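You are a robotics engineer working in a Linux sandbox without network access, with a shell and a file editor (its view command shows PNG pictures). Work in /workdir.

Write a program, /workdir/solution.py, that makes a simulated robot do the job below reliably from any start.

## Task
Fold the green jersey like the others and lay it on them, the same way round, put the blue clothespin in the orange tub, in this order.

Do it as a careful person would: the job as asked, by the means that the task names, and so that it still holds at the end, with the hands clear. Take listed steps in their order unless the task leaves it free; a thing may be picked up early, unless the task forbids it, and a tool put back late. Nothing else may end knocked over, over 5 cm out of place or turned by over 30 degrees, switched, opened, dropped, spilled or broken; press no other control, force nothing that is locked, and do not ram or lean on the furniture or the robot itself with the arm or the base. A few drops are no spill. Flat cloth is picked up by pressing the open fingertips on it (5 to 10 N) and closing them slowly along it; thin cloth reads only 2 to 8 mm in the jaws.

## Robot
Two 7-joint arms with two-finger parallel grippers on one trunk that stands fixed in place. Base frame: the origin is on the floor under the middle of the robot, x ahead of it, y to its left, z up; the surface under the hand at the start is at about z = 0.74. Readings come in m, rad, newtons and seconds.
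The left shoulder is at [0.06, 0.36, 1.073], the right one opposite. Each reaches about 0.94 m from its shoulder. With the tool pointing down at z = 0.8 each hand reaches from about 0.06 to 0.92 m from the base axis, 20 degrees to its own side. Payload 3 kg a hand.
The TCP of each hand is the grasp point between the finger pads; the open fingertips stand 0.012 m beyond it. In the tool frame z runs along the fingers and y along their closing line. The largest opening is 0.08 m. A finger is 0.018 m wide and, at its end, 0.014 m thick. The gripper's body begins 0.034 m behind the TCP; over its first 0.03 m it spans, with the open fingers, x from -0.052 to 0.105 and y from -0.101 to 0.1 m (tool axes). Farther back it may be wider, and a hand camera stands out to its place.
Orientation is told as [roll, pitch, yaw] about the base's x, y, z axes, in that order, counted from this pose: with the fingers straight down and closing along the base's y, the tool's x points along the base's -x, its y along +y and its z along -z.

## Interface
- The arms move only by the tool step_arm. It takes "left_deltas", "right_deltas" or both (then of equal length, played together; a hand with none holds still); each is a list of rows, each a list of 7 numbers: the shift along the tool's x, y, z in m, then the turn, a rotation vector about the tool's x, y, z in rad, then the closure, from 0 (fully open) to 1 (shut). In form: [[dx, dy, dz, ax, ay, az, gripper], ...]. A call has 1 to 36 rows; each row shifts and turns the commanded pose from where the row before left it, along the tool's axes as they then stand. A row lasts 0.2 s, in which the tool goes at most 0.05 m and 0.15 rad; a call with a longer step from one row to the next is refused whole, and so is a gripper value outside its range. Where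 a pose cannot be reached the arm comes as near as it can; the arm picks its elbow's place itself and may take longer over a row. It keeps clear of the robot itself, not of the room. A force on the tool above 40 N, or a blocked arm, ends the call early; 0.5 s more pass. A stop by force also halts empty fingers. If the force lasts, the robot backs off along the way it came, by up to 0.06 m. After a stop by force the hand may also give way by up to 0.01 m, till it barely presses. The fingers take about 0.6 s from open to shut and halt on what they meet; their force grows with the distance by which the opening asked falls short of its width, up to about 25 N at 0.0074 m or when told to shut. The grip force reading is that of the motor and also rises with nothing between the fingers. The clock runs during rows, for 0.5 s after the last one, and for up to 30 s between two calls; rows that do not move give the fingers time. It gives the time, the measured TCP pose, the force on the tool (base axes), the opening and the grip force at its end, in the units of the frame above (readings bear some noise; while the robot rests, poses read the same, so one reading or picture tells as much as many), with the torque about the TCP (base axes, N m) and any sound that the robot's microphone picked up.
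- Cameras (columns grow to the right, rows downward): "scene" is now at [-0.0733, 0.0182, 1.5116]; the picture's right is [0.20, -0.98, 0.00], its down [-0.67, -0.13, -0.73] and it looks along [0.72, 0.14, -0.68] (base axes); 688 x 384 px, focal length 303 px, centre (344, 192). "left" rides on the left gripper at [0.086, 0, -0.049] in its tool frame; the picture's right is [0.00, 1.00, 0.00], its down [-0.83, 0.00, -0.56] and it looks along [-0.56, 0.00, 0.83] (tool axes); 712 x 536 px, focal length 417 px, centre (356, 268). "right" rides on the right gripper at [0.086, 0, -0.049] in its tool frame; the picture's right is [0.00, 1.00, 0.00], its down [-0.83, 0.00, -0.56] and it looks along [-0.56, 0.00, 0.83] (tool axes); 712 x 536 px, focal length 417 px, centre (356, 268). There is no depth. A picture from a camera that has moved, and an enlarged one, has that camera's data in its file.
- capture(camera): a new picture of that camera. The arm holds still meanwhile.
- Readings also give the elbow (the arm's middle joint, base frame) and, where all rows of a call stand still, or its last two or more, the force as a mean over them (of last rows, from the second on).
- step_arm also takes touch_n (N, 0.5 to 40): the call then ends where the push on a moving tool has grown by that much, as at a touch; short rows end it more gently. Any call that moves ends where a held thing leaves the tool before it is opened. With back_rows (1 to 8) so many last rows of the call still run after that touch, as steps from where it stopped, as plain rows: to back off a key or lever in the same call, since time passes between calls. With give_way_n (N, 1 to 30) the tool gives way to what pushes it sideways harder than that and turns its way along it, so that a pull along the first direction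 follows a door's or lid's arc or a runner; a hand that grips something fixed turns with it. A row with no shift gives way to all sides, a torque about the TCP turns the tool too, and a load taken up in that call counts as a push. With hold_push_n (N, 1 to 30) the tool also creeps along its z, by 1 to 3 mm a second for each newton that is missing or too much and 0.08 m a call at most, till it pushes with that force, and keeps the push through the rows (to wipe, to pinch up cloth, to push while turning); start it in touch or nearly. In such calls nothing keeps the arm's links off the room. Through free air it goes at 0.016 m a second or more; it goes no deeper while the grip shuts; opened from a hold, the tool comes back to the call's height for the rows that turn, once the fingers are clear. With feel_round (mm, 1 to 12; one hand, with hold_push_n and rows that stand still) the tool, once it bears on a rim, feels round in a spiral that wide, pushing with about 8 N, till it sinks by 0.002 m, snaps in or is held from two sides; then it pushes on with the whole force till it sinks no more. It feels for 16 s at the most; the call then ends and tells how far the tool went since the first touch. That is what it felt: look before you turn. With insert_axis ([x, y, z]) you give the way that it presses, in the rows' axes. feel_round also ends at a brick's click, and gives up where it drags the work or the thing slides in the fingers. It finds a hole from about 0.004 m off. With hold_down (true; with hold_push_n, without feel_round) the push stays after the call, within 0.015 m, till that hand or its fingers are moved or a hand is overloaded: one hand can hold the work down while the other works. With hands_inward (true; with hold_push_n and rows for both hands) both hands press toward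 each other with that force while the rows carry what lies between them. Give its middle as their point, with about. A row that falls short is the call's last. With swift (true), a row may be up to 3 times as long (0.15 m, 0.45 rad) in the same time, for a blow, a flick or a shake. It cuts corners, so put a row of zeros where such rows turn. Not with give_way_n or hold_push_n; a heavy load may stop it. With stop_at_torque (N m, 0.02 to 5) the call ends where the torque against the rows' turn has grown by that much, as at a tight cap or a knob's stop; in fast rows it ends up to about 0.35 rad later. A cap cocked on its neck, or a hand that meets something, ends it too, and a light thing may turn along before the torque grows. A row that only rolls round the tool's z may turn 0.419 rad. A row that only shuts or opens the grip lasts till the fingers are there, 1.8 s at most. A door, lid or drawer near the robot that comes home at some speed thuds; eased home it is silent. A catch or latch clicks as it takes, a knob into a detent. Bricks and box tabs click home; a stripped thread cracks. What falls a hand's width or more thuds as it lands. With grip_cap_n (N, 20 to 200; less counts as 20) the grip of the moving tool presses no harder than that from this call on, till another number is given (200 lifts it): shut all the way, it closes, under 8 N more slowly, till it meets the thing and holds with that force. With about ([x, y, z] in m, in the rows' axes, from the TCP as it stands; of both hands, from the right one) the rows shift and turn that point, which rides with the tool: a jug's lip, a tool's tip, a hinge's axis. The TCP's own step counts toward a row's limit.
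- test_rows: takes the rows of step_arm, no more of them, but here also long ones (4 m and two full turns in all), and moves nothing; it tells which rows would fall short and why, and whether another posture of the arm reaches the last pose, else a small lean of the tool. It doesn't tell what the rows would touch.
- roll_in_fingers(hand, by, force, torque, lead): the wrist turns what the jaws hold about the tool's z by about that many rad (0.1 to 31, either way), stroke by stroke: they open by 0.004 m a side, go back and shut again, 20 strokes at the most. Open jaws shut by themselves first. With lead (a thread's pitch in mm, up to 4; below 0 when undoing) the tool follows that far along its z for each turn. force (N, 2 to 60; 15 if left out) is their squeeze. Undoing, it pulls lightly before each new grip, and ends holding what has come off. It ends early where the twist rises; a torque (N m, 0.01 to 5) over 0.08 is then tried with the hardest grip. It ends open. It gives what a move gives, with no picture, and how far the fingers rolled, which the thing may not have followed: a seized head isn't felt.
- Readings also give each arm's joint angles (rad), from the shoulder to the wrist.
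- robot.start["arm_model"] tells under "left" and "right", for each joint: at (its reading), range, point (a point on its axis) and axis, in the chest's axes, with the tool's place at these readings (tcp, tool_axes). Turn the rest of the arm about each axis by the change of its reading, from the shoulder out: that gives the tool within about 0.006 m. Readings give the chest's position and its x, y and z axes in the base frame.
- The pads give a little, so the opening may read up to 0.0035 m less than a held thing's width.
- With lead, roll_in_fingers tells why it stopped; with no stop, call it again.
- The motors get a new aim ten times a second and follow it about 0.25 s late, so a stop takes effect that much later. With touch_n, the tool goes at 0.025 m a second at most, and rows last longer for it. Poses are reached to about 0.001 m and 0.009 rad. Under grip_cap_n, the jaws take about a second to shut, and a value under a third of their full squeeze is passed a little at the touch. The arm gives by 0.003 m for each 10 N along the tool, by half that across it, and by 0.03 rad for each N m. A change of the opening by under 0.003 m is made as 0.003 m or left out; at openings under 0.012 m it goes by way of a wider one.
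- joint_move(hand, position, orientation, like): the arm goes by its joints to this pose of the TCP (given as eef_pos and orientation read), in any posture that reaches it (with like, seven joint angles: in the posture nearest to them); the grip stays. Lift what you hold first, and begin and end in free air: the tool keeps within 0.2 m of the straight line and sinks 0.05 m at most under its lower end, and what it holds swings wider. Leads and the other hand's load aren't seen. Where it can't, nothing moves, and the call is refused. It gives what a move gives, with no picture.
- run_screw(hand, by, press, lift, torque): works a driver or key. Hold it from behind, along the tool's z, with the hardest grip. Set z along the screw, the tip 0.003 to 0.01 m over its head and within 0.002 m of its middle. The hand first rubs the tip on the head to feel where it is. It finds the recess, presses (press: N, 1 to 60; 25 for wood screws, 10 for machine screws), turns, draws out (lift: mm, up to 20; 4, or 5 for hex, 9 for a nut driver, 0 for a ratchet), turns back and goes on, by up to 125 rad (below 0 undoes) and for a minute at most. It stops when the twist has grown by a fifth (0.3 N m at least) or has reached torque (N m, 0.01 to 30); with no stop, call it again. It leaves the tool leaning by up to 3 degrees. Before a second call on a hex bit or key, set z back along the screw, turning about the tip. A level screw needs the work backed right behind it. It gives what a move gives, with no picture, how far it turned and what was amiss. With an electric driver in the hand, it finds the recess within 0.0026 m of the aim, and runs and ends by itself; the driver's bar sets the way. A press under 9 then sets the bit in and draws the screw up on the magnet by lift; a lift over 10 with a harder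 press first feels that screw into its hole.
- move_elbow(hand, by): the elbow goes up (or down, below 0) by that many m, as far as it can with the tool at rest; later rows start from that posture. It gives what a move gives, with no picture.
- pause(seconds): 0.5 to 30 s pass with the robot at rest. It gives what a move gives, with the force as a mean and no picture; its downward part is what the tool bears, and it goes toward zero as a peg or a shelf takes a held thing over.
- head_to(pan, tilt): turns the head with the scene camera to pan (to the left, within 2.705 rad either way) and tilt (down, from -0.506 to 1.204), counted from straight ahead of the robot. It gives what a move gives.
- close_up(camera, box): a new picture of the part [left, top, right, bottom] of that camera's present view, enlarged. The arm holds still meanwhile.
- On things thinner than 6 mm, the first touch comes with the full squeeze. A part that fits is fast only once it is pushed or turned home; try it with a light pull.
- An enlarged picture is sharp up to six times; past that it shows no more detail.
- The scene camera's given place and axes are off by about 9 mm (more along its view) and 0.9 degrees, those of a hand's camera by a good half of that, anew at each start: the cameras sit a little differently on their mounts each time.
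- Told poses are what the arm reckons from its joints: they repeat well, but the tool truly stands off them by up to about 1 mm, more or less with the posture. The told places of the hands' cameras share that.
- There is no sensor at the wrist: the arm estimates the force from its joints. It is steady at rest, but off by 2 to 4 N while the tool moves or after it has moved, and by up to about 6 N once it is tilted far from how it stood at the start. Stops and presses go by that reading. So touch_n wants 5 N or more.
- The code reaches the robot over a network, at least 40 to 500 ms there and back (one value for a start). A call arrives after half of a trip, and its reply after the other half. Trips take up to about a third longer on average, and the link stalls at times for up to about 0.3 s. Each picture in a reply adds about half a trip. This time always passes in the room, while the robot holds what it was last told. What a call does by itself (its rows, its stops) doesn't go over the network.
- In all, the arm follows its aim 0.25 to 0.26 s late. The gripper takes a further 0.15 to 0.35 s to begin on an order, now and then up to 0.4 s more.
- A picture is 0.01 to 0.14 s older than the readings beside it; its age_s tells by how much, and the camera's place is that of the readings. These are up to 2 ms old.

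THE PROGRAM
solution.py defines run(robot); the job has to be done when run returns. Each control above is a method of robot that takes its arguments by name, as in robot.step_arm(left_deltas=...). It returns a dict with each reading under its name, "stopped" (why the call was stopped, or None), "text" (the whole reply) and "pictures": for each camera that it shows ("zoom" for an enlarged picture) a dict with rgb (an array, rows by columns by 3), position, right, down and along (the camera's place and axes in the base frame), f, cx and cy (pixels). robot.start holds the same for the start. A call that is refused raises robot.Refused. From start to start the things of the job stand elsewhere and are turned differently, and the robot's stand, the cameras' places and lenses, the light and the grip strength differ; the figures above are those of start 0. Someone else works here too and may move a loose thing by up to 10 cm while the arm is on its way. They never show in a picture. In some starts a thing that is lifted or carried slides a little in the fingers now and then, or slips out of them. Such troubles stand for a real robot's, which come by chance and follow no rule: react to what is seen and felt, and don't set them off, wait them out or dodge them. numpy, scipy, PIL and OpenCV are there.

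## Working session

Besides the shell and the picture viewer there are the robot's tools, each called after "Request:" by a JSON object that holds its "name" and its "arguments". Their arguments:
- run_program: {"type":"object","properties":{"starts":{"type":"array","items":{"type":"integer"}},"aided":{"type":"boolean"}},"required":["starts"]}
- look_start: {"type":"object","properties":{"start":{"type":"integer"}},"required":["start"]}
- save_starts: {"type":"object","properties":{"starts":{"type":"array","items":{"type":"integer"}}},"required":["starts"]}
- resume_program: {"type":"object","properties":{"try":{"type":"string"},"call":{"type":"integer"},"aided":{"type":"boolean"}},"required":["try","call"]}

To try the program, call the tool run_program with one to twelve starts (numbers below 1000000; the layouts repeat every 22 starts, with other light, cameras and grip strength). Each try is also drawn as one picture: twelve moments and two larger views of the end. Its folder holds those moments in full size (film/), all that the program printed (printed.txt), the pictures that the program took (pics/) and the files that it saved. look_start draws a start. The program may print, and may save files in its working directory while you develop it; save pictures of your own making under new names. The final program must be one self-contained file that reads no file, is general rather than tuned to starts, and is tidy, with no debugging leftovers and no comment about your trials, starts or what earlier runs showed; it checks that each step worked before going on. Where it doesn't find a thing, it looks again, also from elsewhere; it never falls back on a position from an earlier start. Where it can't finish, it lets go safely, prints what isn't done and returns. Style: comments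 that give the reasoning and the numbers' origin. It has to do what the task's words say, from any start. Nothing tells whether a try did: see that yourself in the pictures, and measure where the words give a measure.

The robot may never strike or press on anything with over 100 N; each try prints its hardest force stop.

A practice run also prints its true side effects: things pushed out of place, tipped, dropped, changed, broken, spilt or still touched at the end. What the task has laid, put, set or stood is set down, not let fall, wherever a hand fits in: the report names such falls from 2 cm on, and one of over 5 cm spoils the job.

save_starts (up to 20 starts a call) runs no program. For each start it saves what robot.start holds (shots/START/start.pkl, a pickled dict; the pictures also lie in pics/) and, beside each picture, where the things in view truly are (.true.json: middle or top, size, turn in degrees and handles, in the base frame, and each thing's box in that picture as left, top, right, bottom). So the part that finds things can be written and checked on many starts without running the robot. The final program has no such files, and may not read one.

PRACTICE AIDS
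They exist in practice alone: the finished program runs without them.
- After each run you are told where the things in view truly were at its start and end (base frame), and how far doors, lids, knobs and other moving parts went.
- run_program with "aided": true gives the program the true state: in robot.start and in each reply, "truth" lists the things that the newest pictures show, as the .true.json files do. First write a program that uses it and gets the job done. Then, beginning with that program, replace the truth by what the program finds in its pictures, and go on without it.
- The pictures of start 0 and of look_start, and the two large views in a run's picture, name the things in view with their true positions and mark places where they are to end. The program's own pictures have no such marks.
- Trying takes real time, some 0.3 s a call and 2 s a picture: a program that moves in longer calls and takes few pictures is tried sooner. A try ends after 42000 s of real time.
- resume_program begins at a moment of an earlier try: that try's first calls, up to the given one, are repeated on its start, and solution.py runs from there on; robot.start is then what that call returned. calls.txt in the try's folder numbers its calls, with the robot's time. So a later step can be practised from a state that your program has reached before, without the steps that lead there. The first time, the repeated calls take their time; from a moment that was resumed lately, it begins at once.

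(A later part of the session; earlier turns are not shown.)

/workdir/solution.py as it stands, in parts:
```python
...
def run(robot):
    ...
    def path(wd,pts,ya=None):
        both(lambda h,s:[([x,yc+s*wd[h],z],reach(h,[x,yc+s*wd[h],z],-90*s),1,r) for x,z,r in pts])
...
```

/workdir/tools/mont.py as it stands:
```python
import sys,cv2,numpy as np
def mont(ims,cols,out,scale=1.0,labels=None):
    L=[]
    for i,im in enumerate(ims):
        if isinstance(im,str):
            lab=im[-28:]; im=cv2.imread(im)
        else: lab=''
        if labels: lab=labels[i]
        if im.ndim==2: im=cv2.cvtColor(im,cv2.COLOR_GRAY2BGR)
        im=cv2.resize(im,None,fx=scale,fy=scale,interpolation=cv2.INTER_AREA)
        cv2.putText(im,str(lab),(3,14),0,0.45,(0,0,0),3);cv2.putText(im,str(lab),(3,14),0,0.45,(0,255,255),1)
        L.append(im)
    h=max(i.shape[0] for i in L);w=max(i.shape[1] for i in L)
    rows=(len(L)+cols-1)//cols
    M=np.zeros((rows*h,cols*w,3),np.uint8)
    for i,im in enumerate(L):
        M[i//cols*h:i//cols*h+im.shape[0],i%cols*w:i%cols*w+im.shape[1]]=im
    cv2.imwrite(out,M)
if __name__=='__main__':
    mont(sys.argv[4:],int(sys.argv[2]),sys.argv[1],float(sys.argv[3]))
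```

Request:
{"name": "run_program", "arguments": {"starts": [7,29,51,73,95,117,139,161,183,205,227,249], "aided": true}}

```text
start 7: the program ran to its end; ended at 180 s after 67 calls; force stops 0; side effects: pin tub was pushed out of place; picture: runs/006_start7/film.png
truly, at the start (base frame, m): green soccer jersey middle [0.737, -0.136, 0.766], its own corners (two of the hem, then the upper outer ends) [[0.693, -0.176, 0.746], [0.702, -0.124, 0.742], [0.757, -0.164, 0.741], [0.686, 0.001, 0.747]], the middle of its top edge [0.761, -0.086, 0.742], 20% lying open; blue clothespin middle [0.747, 0.258, 0.748], turned -59.0 degrees; pin tub top [0.608, 0.244, 0.744], turned -117.0 degrees; orange tub middle [0.608, 0.244, 0.76], turned -117.0 degrees; yellow clothespin middle [0.629, 0.233, 0.752], turned -121.0 degrees; folded red soccer jersey middle [0.692, -0.508, 0.771], turned -77.0 degrees
truly, at the end (base frame, m): green soccer jersey middle [0.723, -0.423, 0.779], its own corners (two of the hem, then the upper outer ends) [[0.631, -0.501, 0.783], [0.576, -0.566, 0.787], [0.793, -0.322, 0.761], [0.681, -0.374, 0.755]], the middle of its top edge [0.696, -0.264, 0.742], 33% lying open; blue clothespin middle [0.747, 0.388, 0.748], turned -59.0 degrees; pin tub top [0.607, 0.375, 0.744], turned -117.0 degrees; orange tub middle [0.607, 0.375, 0.76], turned -117.0 degrees; yellow clothespin middle [0.627, 0.364, 0.752], turned -121.0 degrees; folded red soccer jersey middle [0.692, -0.508, 0.771], turned -77.0 degrees; folded blue soccer jersey middle [0.705, -0.507, 0.75], turned -80.0 degrees

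start 29: the program ran to its end; ended at 163 s after 66 calls; force stops 0; side effects: pin tub was pushed out of place; picture: runs/006_start29/film.png
truly, at the start (base frame, m): green soccer jersey middle [0.737, -0.136, 0.766], its own corners (two of the hem, then the upper outer ends) [[0.693, -0.176, 0.746], [0.702, -0.124, 0.742], [0.757, -0.164, 0.741], [0.686, 0.001, 0.747]], the middle of its top edge [0.761, -0.086, 0.742], 20% lying open; blue clothespin middle [0.747, 0.258, 0.748], turned -59.0 degrees; pin tub top [0.608, 0.244, 0.744], turned -117.0 degrees; orange tub middle [0.608, 0.244, 0.76], turned -117.0 degrees; yellow clothespin middle [0.629, 0.233, 0.752], turned -121.0 degrees
truly, at the end (base frame, m): green soccer jersey middle [0.751, -0.509, 0.795], its own corners (two of the hem, then the upper outer ends) [[0.752, -0.512, 0.803], [0.738, -0.49, 0.804], [0.821, -0.574, 0.745], [0.844, -0.422, 0.741]], the middle of its top edge [0.832, -0.467, 0.742], 28% lying open; blue clothespin middle [0.745, 0.389, 0.748], turned -60.0 degrees; pin tub top [0.607, 0.375, 0.744], turned -117.0 degrees; orange tub middle [0.607, 0.375, 0.76], turned -117.0 degrees; yellow clothespin middle [0.627, 0.365, 0.752], turned -121.0 degrees; folded red soccer jersey middle [0.688, -0.509, 0.771], turned -77.0 degrees; folded blue soccer jersey middle [0.702, -0.507, 0.75], turned -79.0 degrees

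start 51: the program ran to its end; ended at 172 s after 66 calls; force stops 0; side effects: pin tub was pushed out of place; picture: runs/006_start51/film.png
truly, at the start (base frame, m): green soccer jersey middle [0.737, -0.136, 0.766], its own corners (two of the hem, then the upper outer ends) [[0.693, -0.176, 0.746], [0.702, -0.124, 0.742], [0.757, -0.164, 0.741], [0.686, 0.001, 0.747]], the middle of its top edge [0.761, -0.086, 0.742], 20% lying open; blue clothespin middle [0.747, 0.258, 0.748], turned -59.0 degrees; pin tub top [0.608, 0.244, 0.744], turned -117.0 degrees; orange tub middle [0.608, 0.244, 0.76], turned -117.0 degrees; yellow clothespin middle [0.629, 0.233, 0.752], turned -121.0 degrees
truly, at the end (base frame, m): green soccer jersey middle [0.689, -0.521, 0.796], its own corners (two of the hem, then the upper outer ends) [[0.821, -0.476, 0.773], [0.835, -0.563, 0.751], [0.669, -0.503, 0.794], [0.731, -0.554, 0.795]], the middle of its top edge [0.77, -0.484, 0.811], 27% lying open; blue clothespin middle [0.748, 0.388, 0.748], turned -59.0 degrees; pin tub top [0.606, 0.375, 0.744], turned -117.0 degrees; orange tub middle [0.606, 0.375, 0.76], turned -117.0 degrees; yellow clothespin middle [0.625, 0.365, 0.752], turned -121.0 degrees; folded red soccer jersey middle [0.684, -0.51, 0.771], turned -76.0 degrees; folded blue soccer jersey middle [0.698, -0.508, 0.75], turned -79.0 degrees

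start 73: the program ran to its end; ended at 189 s after 67 calls; force stops 0; side effects: pin tub was pushed out of place; picture: runs/006_start73/film.png
truly, at the start (base frame, m): green soccer jersey middle [0.737, -0.136, 0.766], its own corners (two of the hem, then the upper outer ends) [[0.693, -0.176, 0.746], [0.702, -0.124, 0.742], [0.757, -0.164, 0.741], [0.686, 0.001, 0.747]], the middle of its top edge [0.761, -0.086, 0.742], 20% lying open; blue clothespin middle [0.747, 0.258, 0.748], turned -59.0 degrees; pin tub top [0.608, 0.244, 0.744], turned -117.0 degrees; orange tub middle [0.608, 0.244, 0.76], turned -117.0 degrees; yellow clothespin middle [0.629, 0.233, 0.752], turned -121.0 degrees; folded red soccer jersey middle [0.692, -0.508, 0.771], turned -77.0 degrees; folded blue soccer jersey middle [0.705, -0.507, 0.75], turned -80.0 degrees
truly, at the end (base frame, m): green soccer jersey middle [0.725, -0.577, 0.792], its own corners (two of the hem, then the upper outer ends) [[0.807, -0.594, 0.773], [0.731, -0.618, 0.786], [0.716, -0.557, 0.803], [0.849, -0.509, 0.741]], the middle of its top edge [0.83, -0.639, 0.745], 25% lying open; blue clothespin middle [0.748, 0.388, 0.748], turned -59.0 degrees; pin tub top [0.606, 0.374, 0.744], turned -117.0 degrees; orange tub middle [0.606, 0.374, 0.76], turned -117.0 degrees; yellow clothespin middle [0.626, 0.364, 0.752], turned -121.0 degrees; folded red soccer jersey middle [0.689, -0.51, 0.771], turned -78.0 degrees; folded blue soccer jersey middle [0.702, -0.508, 0.75], turned -80.0 degrees

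start 95: the program crashed; ended at 70 s after 29 calls; force stops 0; side effects: soccer shirt on the floor; pin tub was pushed out of place; picture: runs/006_start95/film.png
truly, at the start (base frame, m): green soccer jersey middle [0.737, -0.136, 0.766], its own corners (two of the hem, then the upper outer ends) [[0.693, -0.176, 0.746], [0.702, -0.124, 0.742], [0.757, -0.164, 0.741], [0.686, 0.001, 0.747]], the middle of its top edge [0.761, -0.086, 0.742], 20% lying open; blue clothespin middle [0.747, 0.258, 0.748], turned -59.0 degrees; pin tub top [0.608, 0.244, 0.744], turned -117.0 degrees; orange tub middle [0.608, 0.244, 0.76], turned -117.0 degrees; yellow clothespin middle [0.629, 0.233, 0.752], turned -121.0 degrees; folded red soccer jersey middle [0.692, -0.508, 0.771], turned -77.0 degrees
truly, at the end (base frame, m): green soccer jersey middle [0.483, -0.185, 0.024], its own corners (two of the hem, then the upper outer ends) [[0.523, -0.232, 0.013], [0.438, -0.159, 0.003], [0.555, -0.133, 0.003], [0.312, -0.198, 0.017]], the middle of its top edge [0.512, -0.112, 0.056], 19% lying open; blue clothespin middle [0.777, 0.206, 0.748], turned -61.0 degrees; folded red soccer jersey middle [0.692, -0.508, 0.771], turned -77.0 degrees; yellow clothespin middle [0.624, 0.367, 0.752], turned -121.0 degrees; orange tub middle [0.606, 0.375, 0.76], turned -117.0 degrees; folded blue soccer jersey middle [0.705, -0.507, 0.75], turned -80.0 degrees
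Traceback (most recent call last):
  File "solution.py", line 107, in run
    scene();release();O=look()
                        ~~~~^^
  File "solution.py", line 26, in look
    k[0]+=1;j=int((0.6-yc-0.36)/RES);cv2.imwrite(f'top{k[0]}.png',img[35:305,j:j+360,::-1]);return outline(img)
                                                                                                   ~~~~~~~^^^^^
  File "/workdir/lib.py", line 122, in outline
    c=max(cv2.findContours(m,cv2.RETR_EXTERNAL,cv2.CHAIN_APPROX_NONE)[0],key=cv2.contourArea)[:,0]
      ~~~^^^^^^^^^^^^^^^^^^^^^^^^^^^^^^^^^^^^^^^^^^^^^^^^^^^^^^^^^^^^^^^^^^^^^^^^^^^^^^^^^^^^
ValueError: max() iterable argument is empty

start 117: the program crashed; ended at 71 s after 29 calls; force stops 0; side effects: soccer shirt on the floor; pin tub was pushed out of place; picture: runs/006_start117/film.png
truly, at the start (base frame, m): green soccer jersey middle [0.737, -0.136, 0.766], its own corners (two of the hem, then the upper outer ends) [[0.693, -0.176, 0.746], [0.702, -0.124, 0.742], [0.757, -0.164, 0.741], [0.686, 0.001, 0.747]], the middle of its top edge [0.761, -0.086, 0.742], 20% lying open; blue clothespin middle [0.747, 0.258, 0.748], turned -59.0 degrees; pin tub top [0.608, 0.244, 0.744], turned -117.0 degrees; orange tub middle [0.608, 0.244, 0.76], turned -117.0 degrees; yellow clothespin middle [0.629, 0.233, 0.752], turned -121.0 degrees
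truly, at the end (base frame, m): green soccer jersey middle [0.486, -0.181, 0.023], its own corners (two of the hem, then the upper outer ends) [[0.528, -0.205, 0.004], [0.43, -0.157, 0.003], [0.568, -0.146, 0.003], [0.324, -0.218, 0.006]], the middle of its top edge [0.55, -0.148, 0.043], 20% lying open; blue clothespin middle [0.747, 0.389, 0.748], turned -59.0 degrees; folded red soccer jersey middle [0.692, -0.508, 0.771], turned -77.0 degrees; yellow clothespin middle [0.624, 0.367, 0.752], turned -121.0 degrees; orange tub middle [0.607, 0.376, 0.76], turned -117.0 degrees; folded blue soccer jersey middle [0.705, -0.507, 0.75], turned -80.0 degrees
Traceback (most recent call last):
  File "solution.py", line 107, in run
    scene();release();O=look()
                        ~~~~^^
  File "solution.py", line 26, in look
    k[0]+=1;j=int((0.6-yc-0.36)/RES);cv2.imwrite(f'top{k[0]}.png',img[35:305,j:j+360,::-1]);return outline(img)
                                                                                                   ~~~~~~~^^^^^
  File "/workdir/lib.py", line 122, in outline
    c=max(cv2.findContours(m,cv2.RETR_EXTERNAL,cv2.CHAIN_APPROX_NONE)[0],key=cv2.contourArea)[:,0]
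      ~~~^^^^^^^^^^^^^^^^^^^^^^^^^^^^^^^^^^^^^^^^^^^^^^^^^^^^^^^^^^^^^^^^^^^^^^^^^^^^^^^^^^^^
ValueError: max() iterable argument is empty

start 139: the program crashed; ended at 79 s after 29 calls; force stops 0; side effects: soccer shirt on the floor; pin tub was pushed out of place; picture: runs/006_start139/film.png
truly, at the start (base frame, m): green soccer jersey middle [0.737, -0.136, 0.766], its own corners (two of the hem, then the upper outer ends) [[0.693, -0.176, 0.746], [0.702, -0.124, 0.742], [0.757, -0.164, 0.741], [0.686, 0.001, 0.747]], the middle of its top edge [0.761, -0.086, 0.742], 20% lying open; blue clothespin middle [0.747, 0.258, 0.748], turned -59.0 degrees; pin tub top [0.608, 0.244, 0.744], turned -117.0 degrees; orange tub middle [0.608, 0.244, 0.76], turned -117.0 degrees; yellow clothespin middle [0.629, 0.233, 0.752], turned -121.0 degrees; folded red soccer jersey middle [0.692, -0.508, 0.771], turned -77.0 degrees
truly, at the end (base frame, m): green soccer jersey middle [0.486, -0.179, 0.024], its own corners (two of the hem, then the upper outer ends) [[0.525, -0.206, 0.005], [0.426, -0.161, 0.003], [0.55, -0.129, 0.003], [0.329, -0.199, 0.005]], the middle of its top edge [0.54, -0.136, 0.051], 18% lying open; blue clothespin middle [0.747, 0.389, 0.748], turned -59.0 degrees; pin tub top [0.606, 0.374, 0.744], turned -117.0 degrees; folded red soccer jersey middle [0.692, -0.508, 0.771], turned -77.0 degrees; yellow clothespin middle [0.622, 0.366, 0.752], turned -121.0 degrees; orange tub middle [0.606, 0.374, 0.76], turned -117.0 degrees; folded blue soccer jersey middle [0.705, -0.507, 0.75], turned -80.0 degrees
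Traceback (most recent call last):
  File "solution.py", line 107, in run
    scene();release();O=look()
                        ~~~~^^
  File "solution.py", line 26, in look
    k[0]+=1;j=int((0.6-yc-0.36)/RES);cv2.imwrite(f'top{k[0]}.png',img[35:305,j:j+360,::-1]);return outline(img)
                                                                                                   ~~~~~~~^^^^^
  File "/workdir/lib.py", line 122, in outline
    c=max(cv2.findContours(m,cv2.RETR_EXTERNAL,cv2.CHAIN_APPROX_NONE)[0],key=cv2.contourArea)[:,0]
      ~~~^^^^^^^^^^^^^^^^^^^^^^^^^^^^^^^^^^^^^^^^^^^^^^^^^^^^^^^^^^^^^^^^^^^^^^^^^^^^^^^^^^^^
ValueError: max() iterable argument is empty

start 161: the program ran to its end; ended at 153 s after 59 calls; force stops 0; side effects: pin tub was pushed out of place; picture: runs/006_start161/film.png
truly, at the start (base frame, m): green soccer jersey middle [0.737, -0.136, 0.766], its own corners (two of the hem, then the upper outer ends) [[0.693, -0.176, 0.746], [0.702, -0.124, 0.742], [0.757, -0.164, 0.741], [0.686, 0.001, 0.747]], the middle of its top edge [0.761, -0.086, 0.742], 20% lying open; blue clothespin middle [0.747, 0.258, 0.748], turned -59.0 degrees; pin tub top [0.608, 0.244, 0.744], turned -117.0 degrees; orange tub middle [0.608, 0.244, 0.76], turned -117.0 degrees; yellow clothespin middle [0.629, 0.233, 0.752], turned -121.0 degrees; folded red soccer jersey middle [0.692, -0.508, 0.771], turned -77.0 degrees
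truly, at the end (base frame, m): green soccer jersey middle [0.721, -0.511, 0.804], its own corners (two of the hem, then the upper outer ends) [[0.753, -0.458, 0.783], [0.765, -0.579, 0.783], [0.795, -0.445, 0.789], [0.808, -0.511, 0.782]], the middle of its top edge [0.827, -0.525, 0.775], 21% lying open; blue clothespin middle [0.746, 0.388, 0.748], turned -60.0 degrees; pin tub top [0.606, 0.374, 0.744], turned -116.0 degrees; orange tub middle [0.606, 0.374, 0.76], turned -116.0 degrees; yellow clothespin middle [0.624, 0.366, 0.752], turned -121.0 degrees; folded red soccer jersey middle [0.692, -0.508, 0.771], turned -77.0 degrees; folded blue soccer jersey middle [0.705, -0.507, 0.75], turned -80.0 degrees

start 183: the program ran to its end; ended at 162 s after 59 calls; force stops 0; side effects: pin tub was pushed out of place; picture: runs/006_start183/film.png
truly, at the start (base frame, m): green soccer jersey middle [0.737, -0.136, 0.766], its own corners (two of the hem, then the upper outer ends) [[0.693, -0.176, 0.746], [0.702, -0.124, 0.742], [0.757, -0.164, 0.741], [0.686, 0.001, 0.747]], the middle of its top edge [0.761, -0.086, 0.742], 20% lying open; blue clothespin middle [0.747, 0.258, 0.748], turned -59.0 degrees; pin tub top [0.608, 0.244, 0.744], turned -117.0 degrees; orange tub middle [0.608, 0.244, 0.76], turned -117.0 degrees; yellow clothespin middle [0.629, 0.233, 0.752], turned -121.0 degrees; folded red soccer jersey middle [0.692, -0.508, 0.771], turned -77.0 degrees; folded blue soccer jersey middle [0.705, -0.507, 0.75], turned -80.0 degrees
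truly, at the end (base frame, m): green soccer jersey middle [0.671, -0.519, 0.8], its own corners (two of the hem, then the upper outer ends) [[0.779, -0.472, 0.783], [0.816, -0.565, 0.792], [0.67, -0.458, 0.803], [0.657, -0.52, 0.8]], the middle of its top edge [0.775, -0.531, 0.817], 22% lying open; blue clothespin middle [0.745, 0.389, 0.748], turned -58.0 degrees; pin tub top [0.607, 0.374, 0.744], turned -117.0 degrees; orange tub middle [0.607, 0.374, 0.76], turned -117.0 degrees; yellow clothespin middle [0.622, 0.368, 0.752], turned -122.0 degrees; folded red soccer jersey middle [0.688, -0.509, 0.771], turned -77.0 degrees; folded blue soccer jersey middle [0.702, -0.507, 0.75], turned -80.0 degrees

start 205: the program ran to its end; ended at 152 s after 58 calls; force stops 0; side effects: pin tub was pushed out of place; picture: runs/006_start205/film.png
truly, at the start (base frame, m): green soccer jersey middle [0.737, -0.136, 0.766], its own corners (two of the hem, then the upper outer ends) [[0.693, -0.176, 0.746], [0.702, -0.124, 0.742], [0.757, -0.164, 0.741], [0.686, 0.001, 0.747]], the middle of its top edge [0.761, -0.086, 0.742], 20% lying open; blue clothespin middle [0.747, 0.258, 0.748], turned -59.0 degrees; pin tub top [0.608, 0.244, 0.744], turned -117.0 degrees; orange tub middle [0.608, 0.244, 0.76], turned -117.0 degrees; yellow clothespin middle [0.629, 0.233, 0.752], turned -121.0 degrees
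truly, at the end (base frame, m): green soccer jersey middle [0.703, -0.469, 0.796], its own corners (two of the hem, then the upper outer ends) [[0.86, -0.351, 0.742], [0.835, -0.404, 0.748], [0.729, -0.432, 0.831], [0.764, -0.391, 0.8]], the middle of its top edge [0.693, -0.496, 0.82], 25% lying open; blue clothespin middle [0.747, 0.39, 0.748], turned -59.0 degrees; pin tub top [0.606, 0.374, 0.744], turned -117.0 degrees; orange tub middle [0.606, 0.374, 0.76], turned -117.0 degrees; yellow clothespin middle [0.625, 0.364, 0.752], turned -121.0 degrees; folded red soccer jersey middle [0.691, -0.508, 0.771], turned -77.0 degrees; folded blue soccer jersey middle [0.705, -0.507, 0.75], turned -80.0 degrees

start 227: the program ran to its end; ended at 138 s after 56 calls; force stops 0; side effects: pin tub was pushed out of place; picture: runs/006_start227/film.png
truly, at the start (base frame, m): green soccer jersey middle [0.737, -0.136, 0.766], its own corners (two of the hem, then the upper outer ends) [[0.693, -0.176, 0.746], [0.702, -0.124, 0.742], [0.757, -0.164, 0.741], [0.686, 0.001, 0.747]], the middle of its top edge [0.761, -0.086, 0.742], 20% lying open; blue clothespin middle [0.747, 0.258, 0.748], turned -59.0 degrees; pin tub top [0.608, 0.244, 0.744], turned -117.0 degrees; folded red soccer jersey middle [0.692, -0.508, 0.771], turned -77.0 degrees
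truly, at the end (base frame, m): green soccer jersey middle [0.75, -0.483, 0.777], its own corners (two of the hem, then the upper outer ends) [[0.845, -0.59, 0.752], [0.631, -0.641, 0.791], [0.823, -0.481, 0.741], [0.589, -0.323, 0.748]], the middle of its top edge [0.836, -0.324, 0.742], 41% lying open; blue clothespin middle [0.745, 0.389, 0.748], turned -59.0 degrees; pin tub top [0.607, 0.374, 0.744], turned -117.0 degrees; orange tub middle [0.607, 0.374, 0.76], turned -117.0 degrees; yellow clothespin middle [0.628, 0.363, 0.752], turned -121.0 degrees; folded red soccer jersey middle [0.689, -0.51, 0.771], turned -78.0 degrees; folded blue soccer jersey middle [0.703, -0.509, 0.75], turned -81.0 degrees

start 249: the program ran to its end; ended at 134 s after 55 calls; force stops 0; side effects: pin tub was pushed out of place; picture: runs/006_start249/film.png
truly, at the start (base frame, m): green soccer jersey middle [0.737, -0.136, 0.766], its own corners (two of the hem, then the upper outer ends) [[0.693, -0.176, 0.746], [0.702, -0.124, 0.742], [0.757, -0.164, 0.741], [0.686, 0.001, 0.747]], the middle of its top edge [0.761, -0.086, 0.742], 20% lying open; blue clothespin middle [0.747, 0.258, 0.748], turned -59.0 degrees; pin tub top [0.608, 0.244, 0.744], turned -117.0 degrees; orange tub middle [0.608, 0.244, 0.76], turned -117.0 degrees; yellow clothespin middle [0.629, 0.233, 0.752], turned -121.0 degrees; folded red soccer jersey middle [0.692, -0.508, 0.771], turned -77.0 degrees
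truly, at the end (base frame, m): green soccer jersey middle [0.808, -0.117, 0.757], its own corners (two of the hem, then the upper outer ends) [[0.862, -0.169, 0.768], [0.665, -0.238, 0.749], [0.844, -0.282, 0.741], [0.735, 0.024, 0.742]], the middle of its top edge [0.796, -0.074, 0.742], 28% lying open; blue clothespin middle [0.747, 0.387, 0.748], turned -59.0 degrees; pin tub top [0.608, 0.376, 0.744], turned -117.0 degrees; orange tub middle [0.608, 0.376, 0.76], turned -117.0 degrees; yellow clothespin middle [0.627, 0.366, 0.752], turned -121.0 degrees; folded red soccer jersey middle [0.692, -0.508, 0.771], turned -77.0 degrees; folded blue soccer jersey middle [0.705, -0.507, 0.75], turned -80.0 degrees
```

```bash
cd /workdir; cat > tools/tops.py <<'E'
"""tops.py out scale run... : one row per run with its top*.png"""
import sys,glob;sys.path.insert(0,'/workdir/tools')
from mont import mont
import numpy as np
R=[sorted(glob.glob(f'/workdir/runs/{r}/top*.png')) for r in sys.argv[3:]];n=max(map(len,R));ims=[];labs=[]
for r,fs in zip(sys.argv[3:],R):
    ims+=fs+[np.zeros((10,10,3),np.uint8)]*(n-len(fs));labs+=[r[9:]+' '+f.split('/')[-1][3:-4] for f in fs]+['']*(n-len(fs))
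mont(ims,n,sys.argv[1],float(sys.argv[2]),labs)
E
python3 tools/tops.py view/a.png 0.9 006_start{7,29,51,73,161,183,205,227,249}
```

```text
(no output)
```

View /workdir/view/a.png

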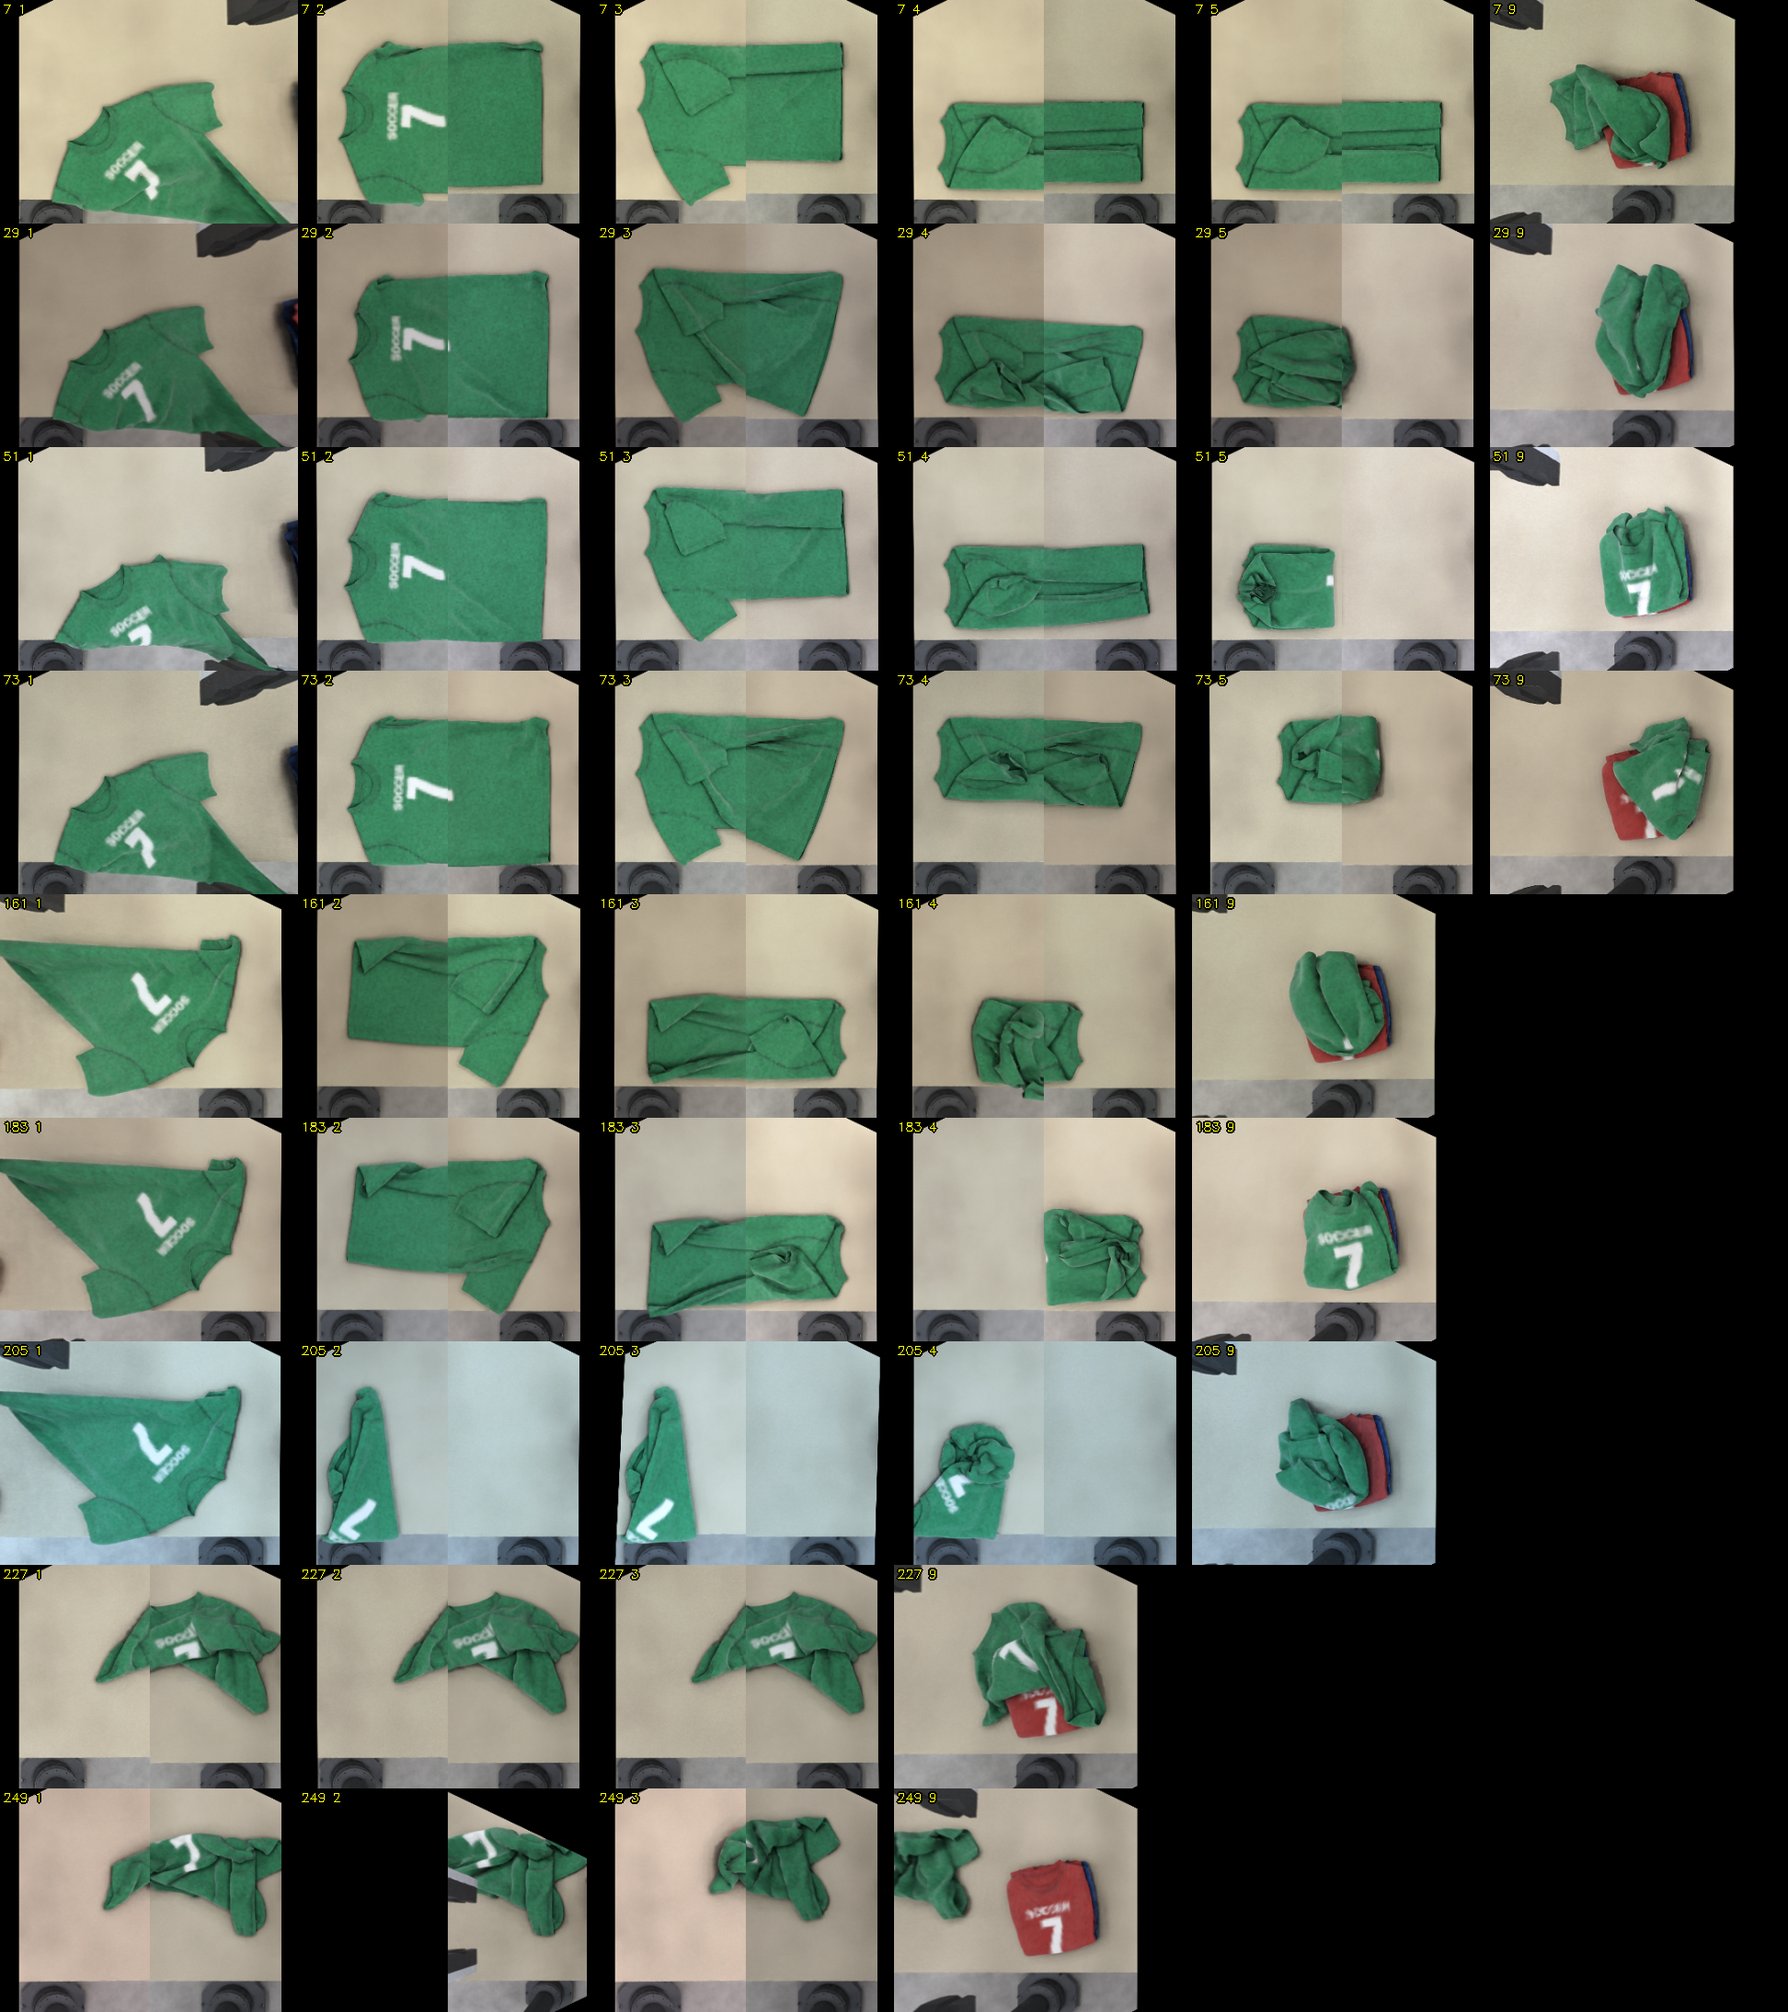

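```bash
cd /workdir; cat > tools/lg.py <<'E'
import sys,re
for r in sys.argv[2:]:
    print('==',r)
    for l in open(f'/workdir/runs/{r}/log.txt'):
        if l.startswith('   J') or 'capture' in l or 'close_up' in l: continue
        l=re.sub(r'(\d\.\d{3})\d+',r'\1',l.strip()).replace('step_arm ','').replace(' None []','').replace(', ',',')
        if sys.argv[1]=='a' or not l.startswith('#') or re.search(r'gap 0\.00?( |$)|short|stopped|clear|left the',l): print(l[:330])
E
python3 tools/lg.py a 006_start7; python3 tools/lg.py b 006_start{29,51,73,161,183,205,95}
```

```text
== 006_start7
variant ('P2',0.035,'two','mid',0)
#1 head_to real 4 t 1.4
#2 real 20 t 8.6 | l n21 [0.649,0.223,0.780] F[-1.0,0.8,2.6] gap 0.003
#3 real 16 t 12.2 | l n12 [0.649,0.353,0.857] F[-1.4,-1.4,1.2] gap 0.030
#4 real 17 t 17.4 | l n13 [0.747,0.257,0.754] F[0.3,0.8,0.9] gap 0.016
#5 real 13 t 20.7 | l n11 [0.746,0.388,0.880] F[0.0,0.7,-0.2] gap 0.039
#6 head_to real 3 t 21.9
#7 real 10 t 26.0 | r n16 [0.660,-0.299,1.119] F[0.1,-0.9,-0.4] gap 0.08
#8 real 331 t 35.8 | l n18 [0.691,-0.015,0.754] F[-1.7,-0.5,9.4] gap 0.004
#9 real 125 t 39.7 | l n16 [0.661,0.035,1.475] F[-1.1,0.6,-0.9] gap 0.004
#12 real 55 t 42.2 | r n7 [0.653,-0.026,0.988] F[1.6,-1.2,0.4] gap 0.060
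#14 real 196 t 49.6 | r n6 [0.654,0.054,0.959] F[0.8,-2.5,-0.7] gap 0.003
#15 real 159 t 52.6 | l n12 [0.721,0.185,1.141] F[-0.3,-0.2,0.5] gap 0.004 | r n12 [0.719,-0.304,1.140] F[0.9,0.6,-0.3] gap 0.003
#17 real 252 t 56.7 | l n15 [0.460,0.185,0.799] F[-1.1,0.3,0.4] gap 0.004 | r n15 [0.458,-0.304,0.800] F[1.2,-1.3,0.4] gap 0.003
#19 real 113 t 58.8 | l n4 [0.460,0.186,0.849] F[-0.4,-1.6,0.0] gap 0.029
#20 real 111 t 60.9 | l n7 [0.688,0.180,1.050] F[-1.6,-1.0,1.3] gap 0.079
shoulder [ 0.745 -0.068] [ 0.78  -0.184] -140.444
#22 real 436 t 71.6 | l n17 [0.749,-0.068,0.756] F[-0.8,1.3,8.2] gap 0.004
#23 real 92 t 74.4 | l n7 [0.619,0.018,0.996] F[-0.6,0.1,-0.1] gap 0.004 | r n7 [0.579,-0.299,1.000] F[0.6,-1.2,-0.3] gap 0.003
#24 real 70 t 76.8 | l n8 [0.470,0.105,1.200] F[-0.3,0.1,0.4] gap 0.004 | r n8 [0.469,-0.278,1.199] F[0.9,0.7,0.5] gap 0.003
#26 real 225 t 82.4 | l n19 [0.847,0.106,0.770] F[-1.1,0.7,-0.1] gap 0.004 | r n19 [0.845,-0.278,0.768] F[0.3,-1.1,0.1] gap 0.003
#28 real 72 t 84.5 | l n4 [0.846,0.106,0.819] F[-0.3,1.1,0.8] gap 0.029 | r n4 [0.845,-0.277,0.817] F[0.9,-0.6,1.5] gap 0.030
#29 real 11 t 87.3 | l n7 [0.690,0.180,1.049] F[-2.1,0.2,0.4] gap 0.08 | r n7 [0.690,-0.300,1.049] F[0.3,-0.5,1.6] gap 0.08
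mountain [ 0.701 -0.289] [0.025 0.999] 0.002 0.470
#32 real 246 t 97.6 | l n15 [0.610,0.165,0.754] F[-0.3,0.5,8.7] gap 0.003 | r n15 [0.601,-0.270,0.754] F[-0.9,-0.7,10.3] gap 0.003
#33 real 97 t 100.8 | l n12 [0.471,0.155,1.157] F[-1.3,0.3,-1.1] gap 0.002 | r n12 [0.469,-0.283,1.156] F[0.6,-0.4,0.6] gap 0.003
#35 real 138 t 106.1 | l n18 [0.859,0.154,0.768] F[-2.0,0.5,-0.1] gap 0.002 | r n18 [0.859,-0.279,0.768] F[0.8,-0.6,0.1] gap 0.003
#37 real 50 t 108.3 | l n4 [0.858,0.155,0.817] F[-0.9,1.2,-0.7] gap 0.029 | r n4 [0.859,-0.279,0.818] F[-1.4,-0.4,-0.2] gap 0.030
#38 real 7 t 111.1 | l n7 [0.689,0.180,1.049] F[-1.8,0.1,0.4] gap 0.08 | r n7 [0.690,-0.301,1.049] F[-0.2,-1.6,-0.3] gap 0.079
near corner [-0.274 -0.228] [-0.006  0.870]
flap {'right': array([-0.262,-0.212]),'left': array([-0.335, 0.111])}
#41 real 221 t 122.1 | l n16 [0.534,0.048,0.754] F[-2.9,-1.5,8.5] gap 0.003 | r n16 [0.612,-0.274,0.754] F[1.0,-0.1,8.1] gap 0.003
#42 real 67 t 124.5 | l n8 [0.407,0.048,0.769] F[0.1,0.7,-0.5] gap 0.003 | r n8 [0.481,-0.275,0.768] F[1.1,-0.4,1.7] gap 0.003
#43 real 89 t 128.0 | l n10 [0.657,0.049,0.773] F[-0.9,1.5,1.9] gap 0.003 | r n10 [0.586,-0.274,0.773] F[1.6,1.0,0.1] gap 0.003
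#45 real 59 t 130.9 | l n4 [0.658,0.050,0.822] F[-1.0,0.9,0.3] gap 0.029 | r n4 [0.586,-0.273,0.822] F[0.9,-0.7,0.3] gap 0.029
#46 real 6 t 132.7 | l n6 [0.689,0.180,1.049] F[0.3,0.6,0.6] gap 0.079 | r n6 [0.690,-0.299,1.050] F[0.4,-0.9,0.3] gap 0.08
strip [ 0.631 -0.06      ] [-0.043  0.999] -0.236 0.256 0.095
#49 real 8 t 136.9 | l n20 [0.605,-0.156,0.884] F[-2.2,0.1,0.6] gap 0.043 | r n20 [0.704,-0.281,0.864] F[-0.5,0.2,0.1] gap 0.043 None ['left hand out of reach,approached as far as the arm can: row 9 (row 9: the arm would meet the other arm; short by 0.048 m and 0.087 rad)']
#50 real 10 t 140.5 | l n9 [0.605,-0.156,0.884] F[-0.7,1.1,0.1] gap 0.0 | r n9 [0.706,-0.275,0.852] F[-0.2,-1.3,1.5] gap 0.0 None ['left hand out of reach,approached as far as the arm can: row 1 (row 1: the arm would meet the other arm; short by 0.043 m and 0.0 rad)']
collar now 0.256
#52 real 5 t 142.0 | l n14 [0.586,-0.161,0.925] F[0.7,0.7,1.0] gap 0.0 | r n14 [0.703,-0.203,0.919] F[-0.8,-0.5,0.1] gap 0.0 None ['left hand out of reach,approached as far as the arm can: row 3 (row 3: the arm would meet the other arm; short by 0.019 m and 0.0 rad)','right hand out of reach,approached as far as the arm can: row
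#54 real 5 t 143.9 | l n4 [0.586,-0.162,0.930] F[-1.2,0.8,0.2] gap 0.030 | r n4 [0.703,-0.203,0.944] F[1.3,-0.6,-0.7] gap 0.030 None ['left hand out of reach,approached as far as the arm can: row 3 (row 3: the arm would meet the other arm; short by 0.019 m and 0.0 rad)']
#55 real 7 t 147.1 | l n9 [0.689,0.179,1.050] F[-0.2,1.9,0.2] gap 0.08 | r n9 [0.690,-0.300,1.050] F[-0.3,-0.4,1.1] gap 0.08
bundle -0.236 0.240 -0.001 0.195
#58 real 6 t 150.0 | l n7 [0.500,0.421,1.050] F[0.1,-0.7,1.1] gap 0.08
#59 real 196 t 161.2 | r n20 [0.639,-0.284,0.755] F[1.6,-1.3,6.1] gap 0.005
#60 real 144 t 166.9 | r n25 [0.660,-0.250,1.067] F[0.6,-1.0,-0.6] gap 0.004
#62 real 125 t 171.8 | r n20 [0.588,-0.531,0.800] F[2.9,-0.7,3.4] gap 0.005
#63 real 46 t 173.7 | r n4 [0.588,-0.532,0.849] F[2.0,-1.2,0.9] gap 0.04
#64 real 19 t 176.3 | r n10 [0.531,-0.508,1.081] F[1.2,-0.5,-0.6] gap 0.08
#66 real 8 t 179.4 | r n11 [0.691,-0.660,1.079] F[0.5,0.2,0.3] gap 0.08
end 1798493256.543
== 006_start29
variant ('P2',0.025,'one','mid',0)
shoulder [ 0.747 -0.068 ] [ 0.776 -0.184] -140.693
mountain [ 0.691  -0.296] [0.033   0.999] -0.006 0.451
near corner [-0.338 -0.148] [0.030 0.862]
flap {'right': array([-0.326,-0.132]),'left': array([-0.325, 0.126])}
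strip [ 0.637 -0.06      ] [0.054 0.998] -0.218 0.257 0.101
bundle -0.016 0.246 -0.000 0.204
end 1798492969.744
== 006_start51
variant ('P2',0.035,'one','mid',1)
shoulder [ 0.691 -0.121] [ 0.69  -0.238] -141.588
mountain [ 0.684  -0.291] [0.032 0.999] 0.002 0.456
near corner [-0.241  -0.250] [0.028 0.875]
flap {'right': array([-0.229 ,-0.234]),'left': array([-0.339, 0.097])}
strip [ 0.644 -0.06      ] [-0.037  0.999] -0.246 0.238 0.086
bundle 0.024 0.236 0.002 0.200
end 1798493452.237
== 006_start73
variant ('P2',0.03,'slide','corner',0)
shoulder [ 0.747   -0.070] [ 0.782 -0.184] -140.618
mountain [ 0.692 -0.301 ] [0.018 0.999] -0.004 0.459
near corner [-0.338 -0.140] [0.042 0.870 ]
flap {'right': array([-0.326,-0.124]),'left': array([-0.332, 0.128])}
strip [ 0.761 -0.06      ] [0.043 0.999] -0.214 0.262 0.099
collar now 0.136
bundle -0.085 0.144 0.004 0.212
end 1798493408.066
== 006_start161
variant ('P1',0.035,'two','mid',0)
shoulder [ 0.569 -0.123] [0.496 0.056] 53.657
near corner [-0.234 -0.240] [-0.010  0.872]
flap {'left': array([-0.222,-0.224]),'right': array([-0.337, 0.107])}
strip [ 0.633 -0.06      ] [-0.015 -0.999] -0.235 0.238 0.095
collar now 0.110
#44 real 50 t 117.4 | l n12 [0.701,0.049,0.939] F[-1.2,1.3,1.0] gap 0.003 | r n12 [0.567,0.030,0.926] F[-0.6,2.1,-0.6] gap 0.003 None ['left hand out of reach,approached as far as the arm can: row 5 (row 5: the arm would meet the other arm; short by 0.025 m and 0.087 rad)']
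bundle -0.167 0.079 -0.013 0.209
end 1798493019.021
== 006_start183
variant ('P1',0.03,'one','mid2',0)
shoulder [ 0.563 -0.119] [0.5   0.062] 52.779
near corner [-0.225 -0.250] [-0.035   0.868]
flap {'left': array([-0.213,-0.234]),'right': array([-0.335, 0.101])}
strip [ 0.635 -0.06      ] [ 0.061 -0.998] -0.230 0.239 0.107
bundle 0.005 0.228 0.007 0.227
end 1798493209.794
== 006_start205
variant ('P1',0.025,'one','mid',1)
shoulder [ 0.563 -0.123] [0.492 0.056] 53.147
#23 real 76 t 62.1 | l n9 [0.811,0.226,0.816] F[0.8,-0.5,-0.2] gap 0.002 | r n9 [0.566,-0.125,0.836] F[1.5,0.5,-0.5] gap 0.0 stopped in row 3 (right hand): the held thing left the tool; the commanded pose is now the measured one ['stopped in row 3 (right hand): the held thing left the tool; the commanded pose is now the measured
#24 real 166 t 66.1 | l n13 [0.470,0.160,1.200] F[1.8,-1.0,-0.6] gap 0.002 | r n13 [0.468,-0.261,1.199] F[1.0,-0.3,0.9] gap 0.0
#26 real 145 t 70.3 | l n16 [0.781,0.160,0.851] F[1.1,0.0,-0.8] gap 0.002 | r n16 [0.781,-0.259,0.850] F[1.8,1.0,1.3] gap 0.0
#27 real 76 t 72.6 | l n8 [0.800,0.159,0.773] F[1.9,-0.9,1.2] gap 0.002 | r n8 [0.854,-0.259,0.771] F[0.1,-0.5,1.4] gap 0.0
near corner [-0.346 -0.309] [-0.12    0.883]
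flap {'left': array([-0.334,-0.293]),'right': array([-0.350,-0.234])}
#33 real 15 t 86.9 | l n20 [0.524,0.194,0.820] F[4.6,6.7,3.1] gap 0.024 | r n20 [0.526,0.092,0.835] F[-1.5,-7.2,-2.9] gap 0.025 None ['right hand out of reach,approached as far as the arm can: row 11 (row 11: the arm would meet the other arm; short by 0.043 m and 0.0 rad)']
#34 real 13 t 90.3 | l n8 [0.521,0.194,0.798] F[3.8,10.8,7.0] gap 0.0 | r n8 [0.524,0.093,0.825] F[0.2,-12.3,-6.4] gap 0.0 None ['right hand out of reach,approached as far as the arm can: row 1 (row 1: the arm would meet the other arm; short by 0.029 m and 0.0 rad)']
#35 real 4 t 91.2 | l n11 [0.490,0.193,0.807] F[10.9,21.5,-5.6] gap 0.0 | r n11 [0.522,0.093,0.829] F[-9.9,-22.5,6.5] gap 0.0 None ['right hand out of reach,approached as far as the arm can: row 1 (row 1: the arm would meet the other arm; short by 0.041 m and 0.0 rad)']
strip [ 0.715 -0.06      ] [ 0.185 -0.982] -0.243 -0.139 0.172
bundle -0.254 -0.089 -0.044 0.280
end 1798492845.833
== 006_start95
variant ('P4',0.035,'two','mid2',0)
#4 real 14 t 17.9 | l n13 [0.747,0.258,0.754] F[-0.2,-1.8,0.3] gap 0.0
corner angle -144.019
approach 44.999
#17 real 215 t 51.9 | l n6 [0.584,-0.073,0.984] F[-1.9,-0.4,-0.7] gap 0.0
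#19 real 139 t 56.2 | l n11 [0.549,0.16,1.221] F[1.0,-2.2,1.3] gap 0.0 | r n11 [0.550,-0.154,1.219] F[-1.5,2.3,-1.3] gap 0.002
#21 real 88 t 58.0 | l n4 [0.470,0.159,1.2] F[1.1,-2.5,0.1] gap 0.0 | r n4 [0.470,-0.155,1.200] F[-0.5,1.2,-0.3] gap 0.002
#23 real 226 t 62.8 | l n15 [0.739,0.159,0.799] F[0.4,-0.7,-1.5] gap 0.0 | r n15 [0.739,-0.155,0.800] F[-2.7,0.6,0.8] gap 0.003
#24 real 127 t 65.1 | l n4 [0.809,0.159,0.769] F[0.4,-1.6,-0.1] gap 0.0 | r n4 [0.859,-0.159,0.788] F[-0.5,1.1,0.0] gap 0.003
```

```bash
cd /workdir; python3 - <<'E'
import sys,glob;sys.path.insert(0,'tools')
from mont import mont
fs=[]
for r,k in(('7',7),('51',5),('183',4)):
    fs+=sorted(glob.glob(f'runs/006_start{r}/pics/*zoom.png'))[-k:]
fs+=[sorted(glob.glob(f'runs/006_start{r}/pics/*right.png'))[-k] for r in('51','183') for k in (1,2)]
mont(fs,4,'view/a.png',0.7)
E
```

```text
(no output)
```

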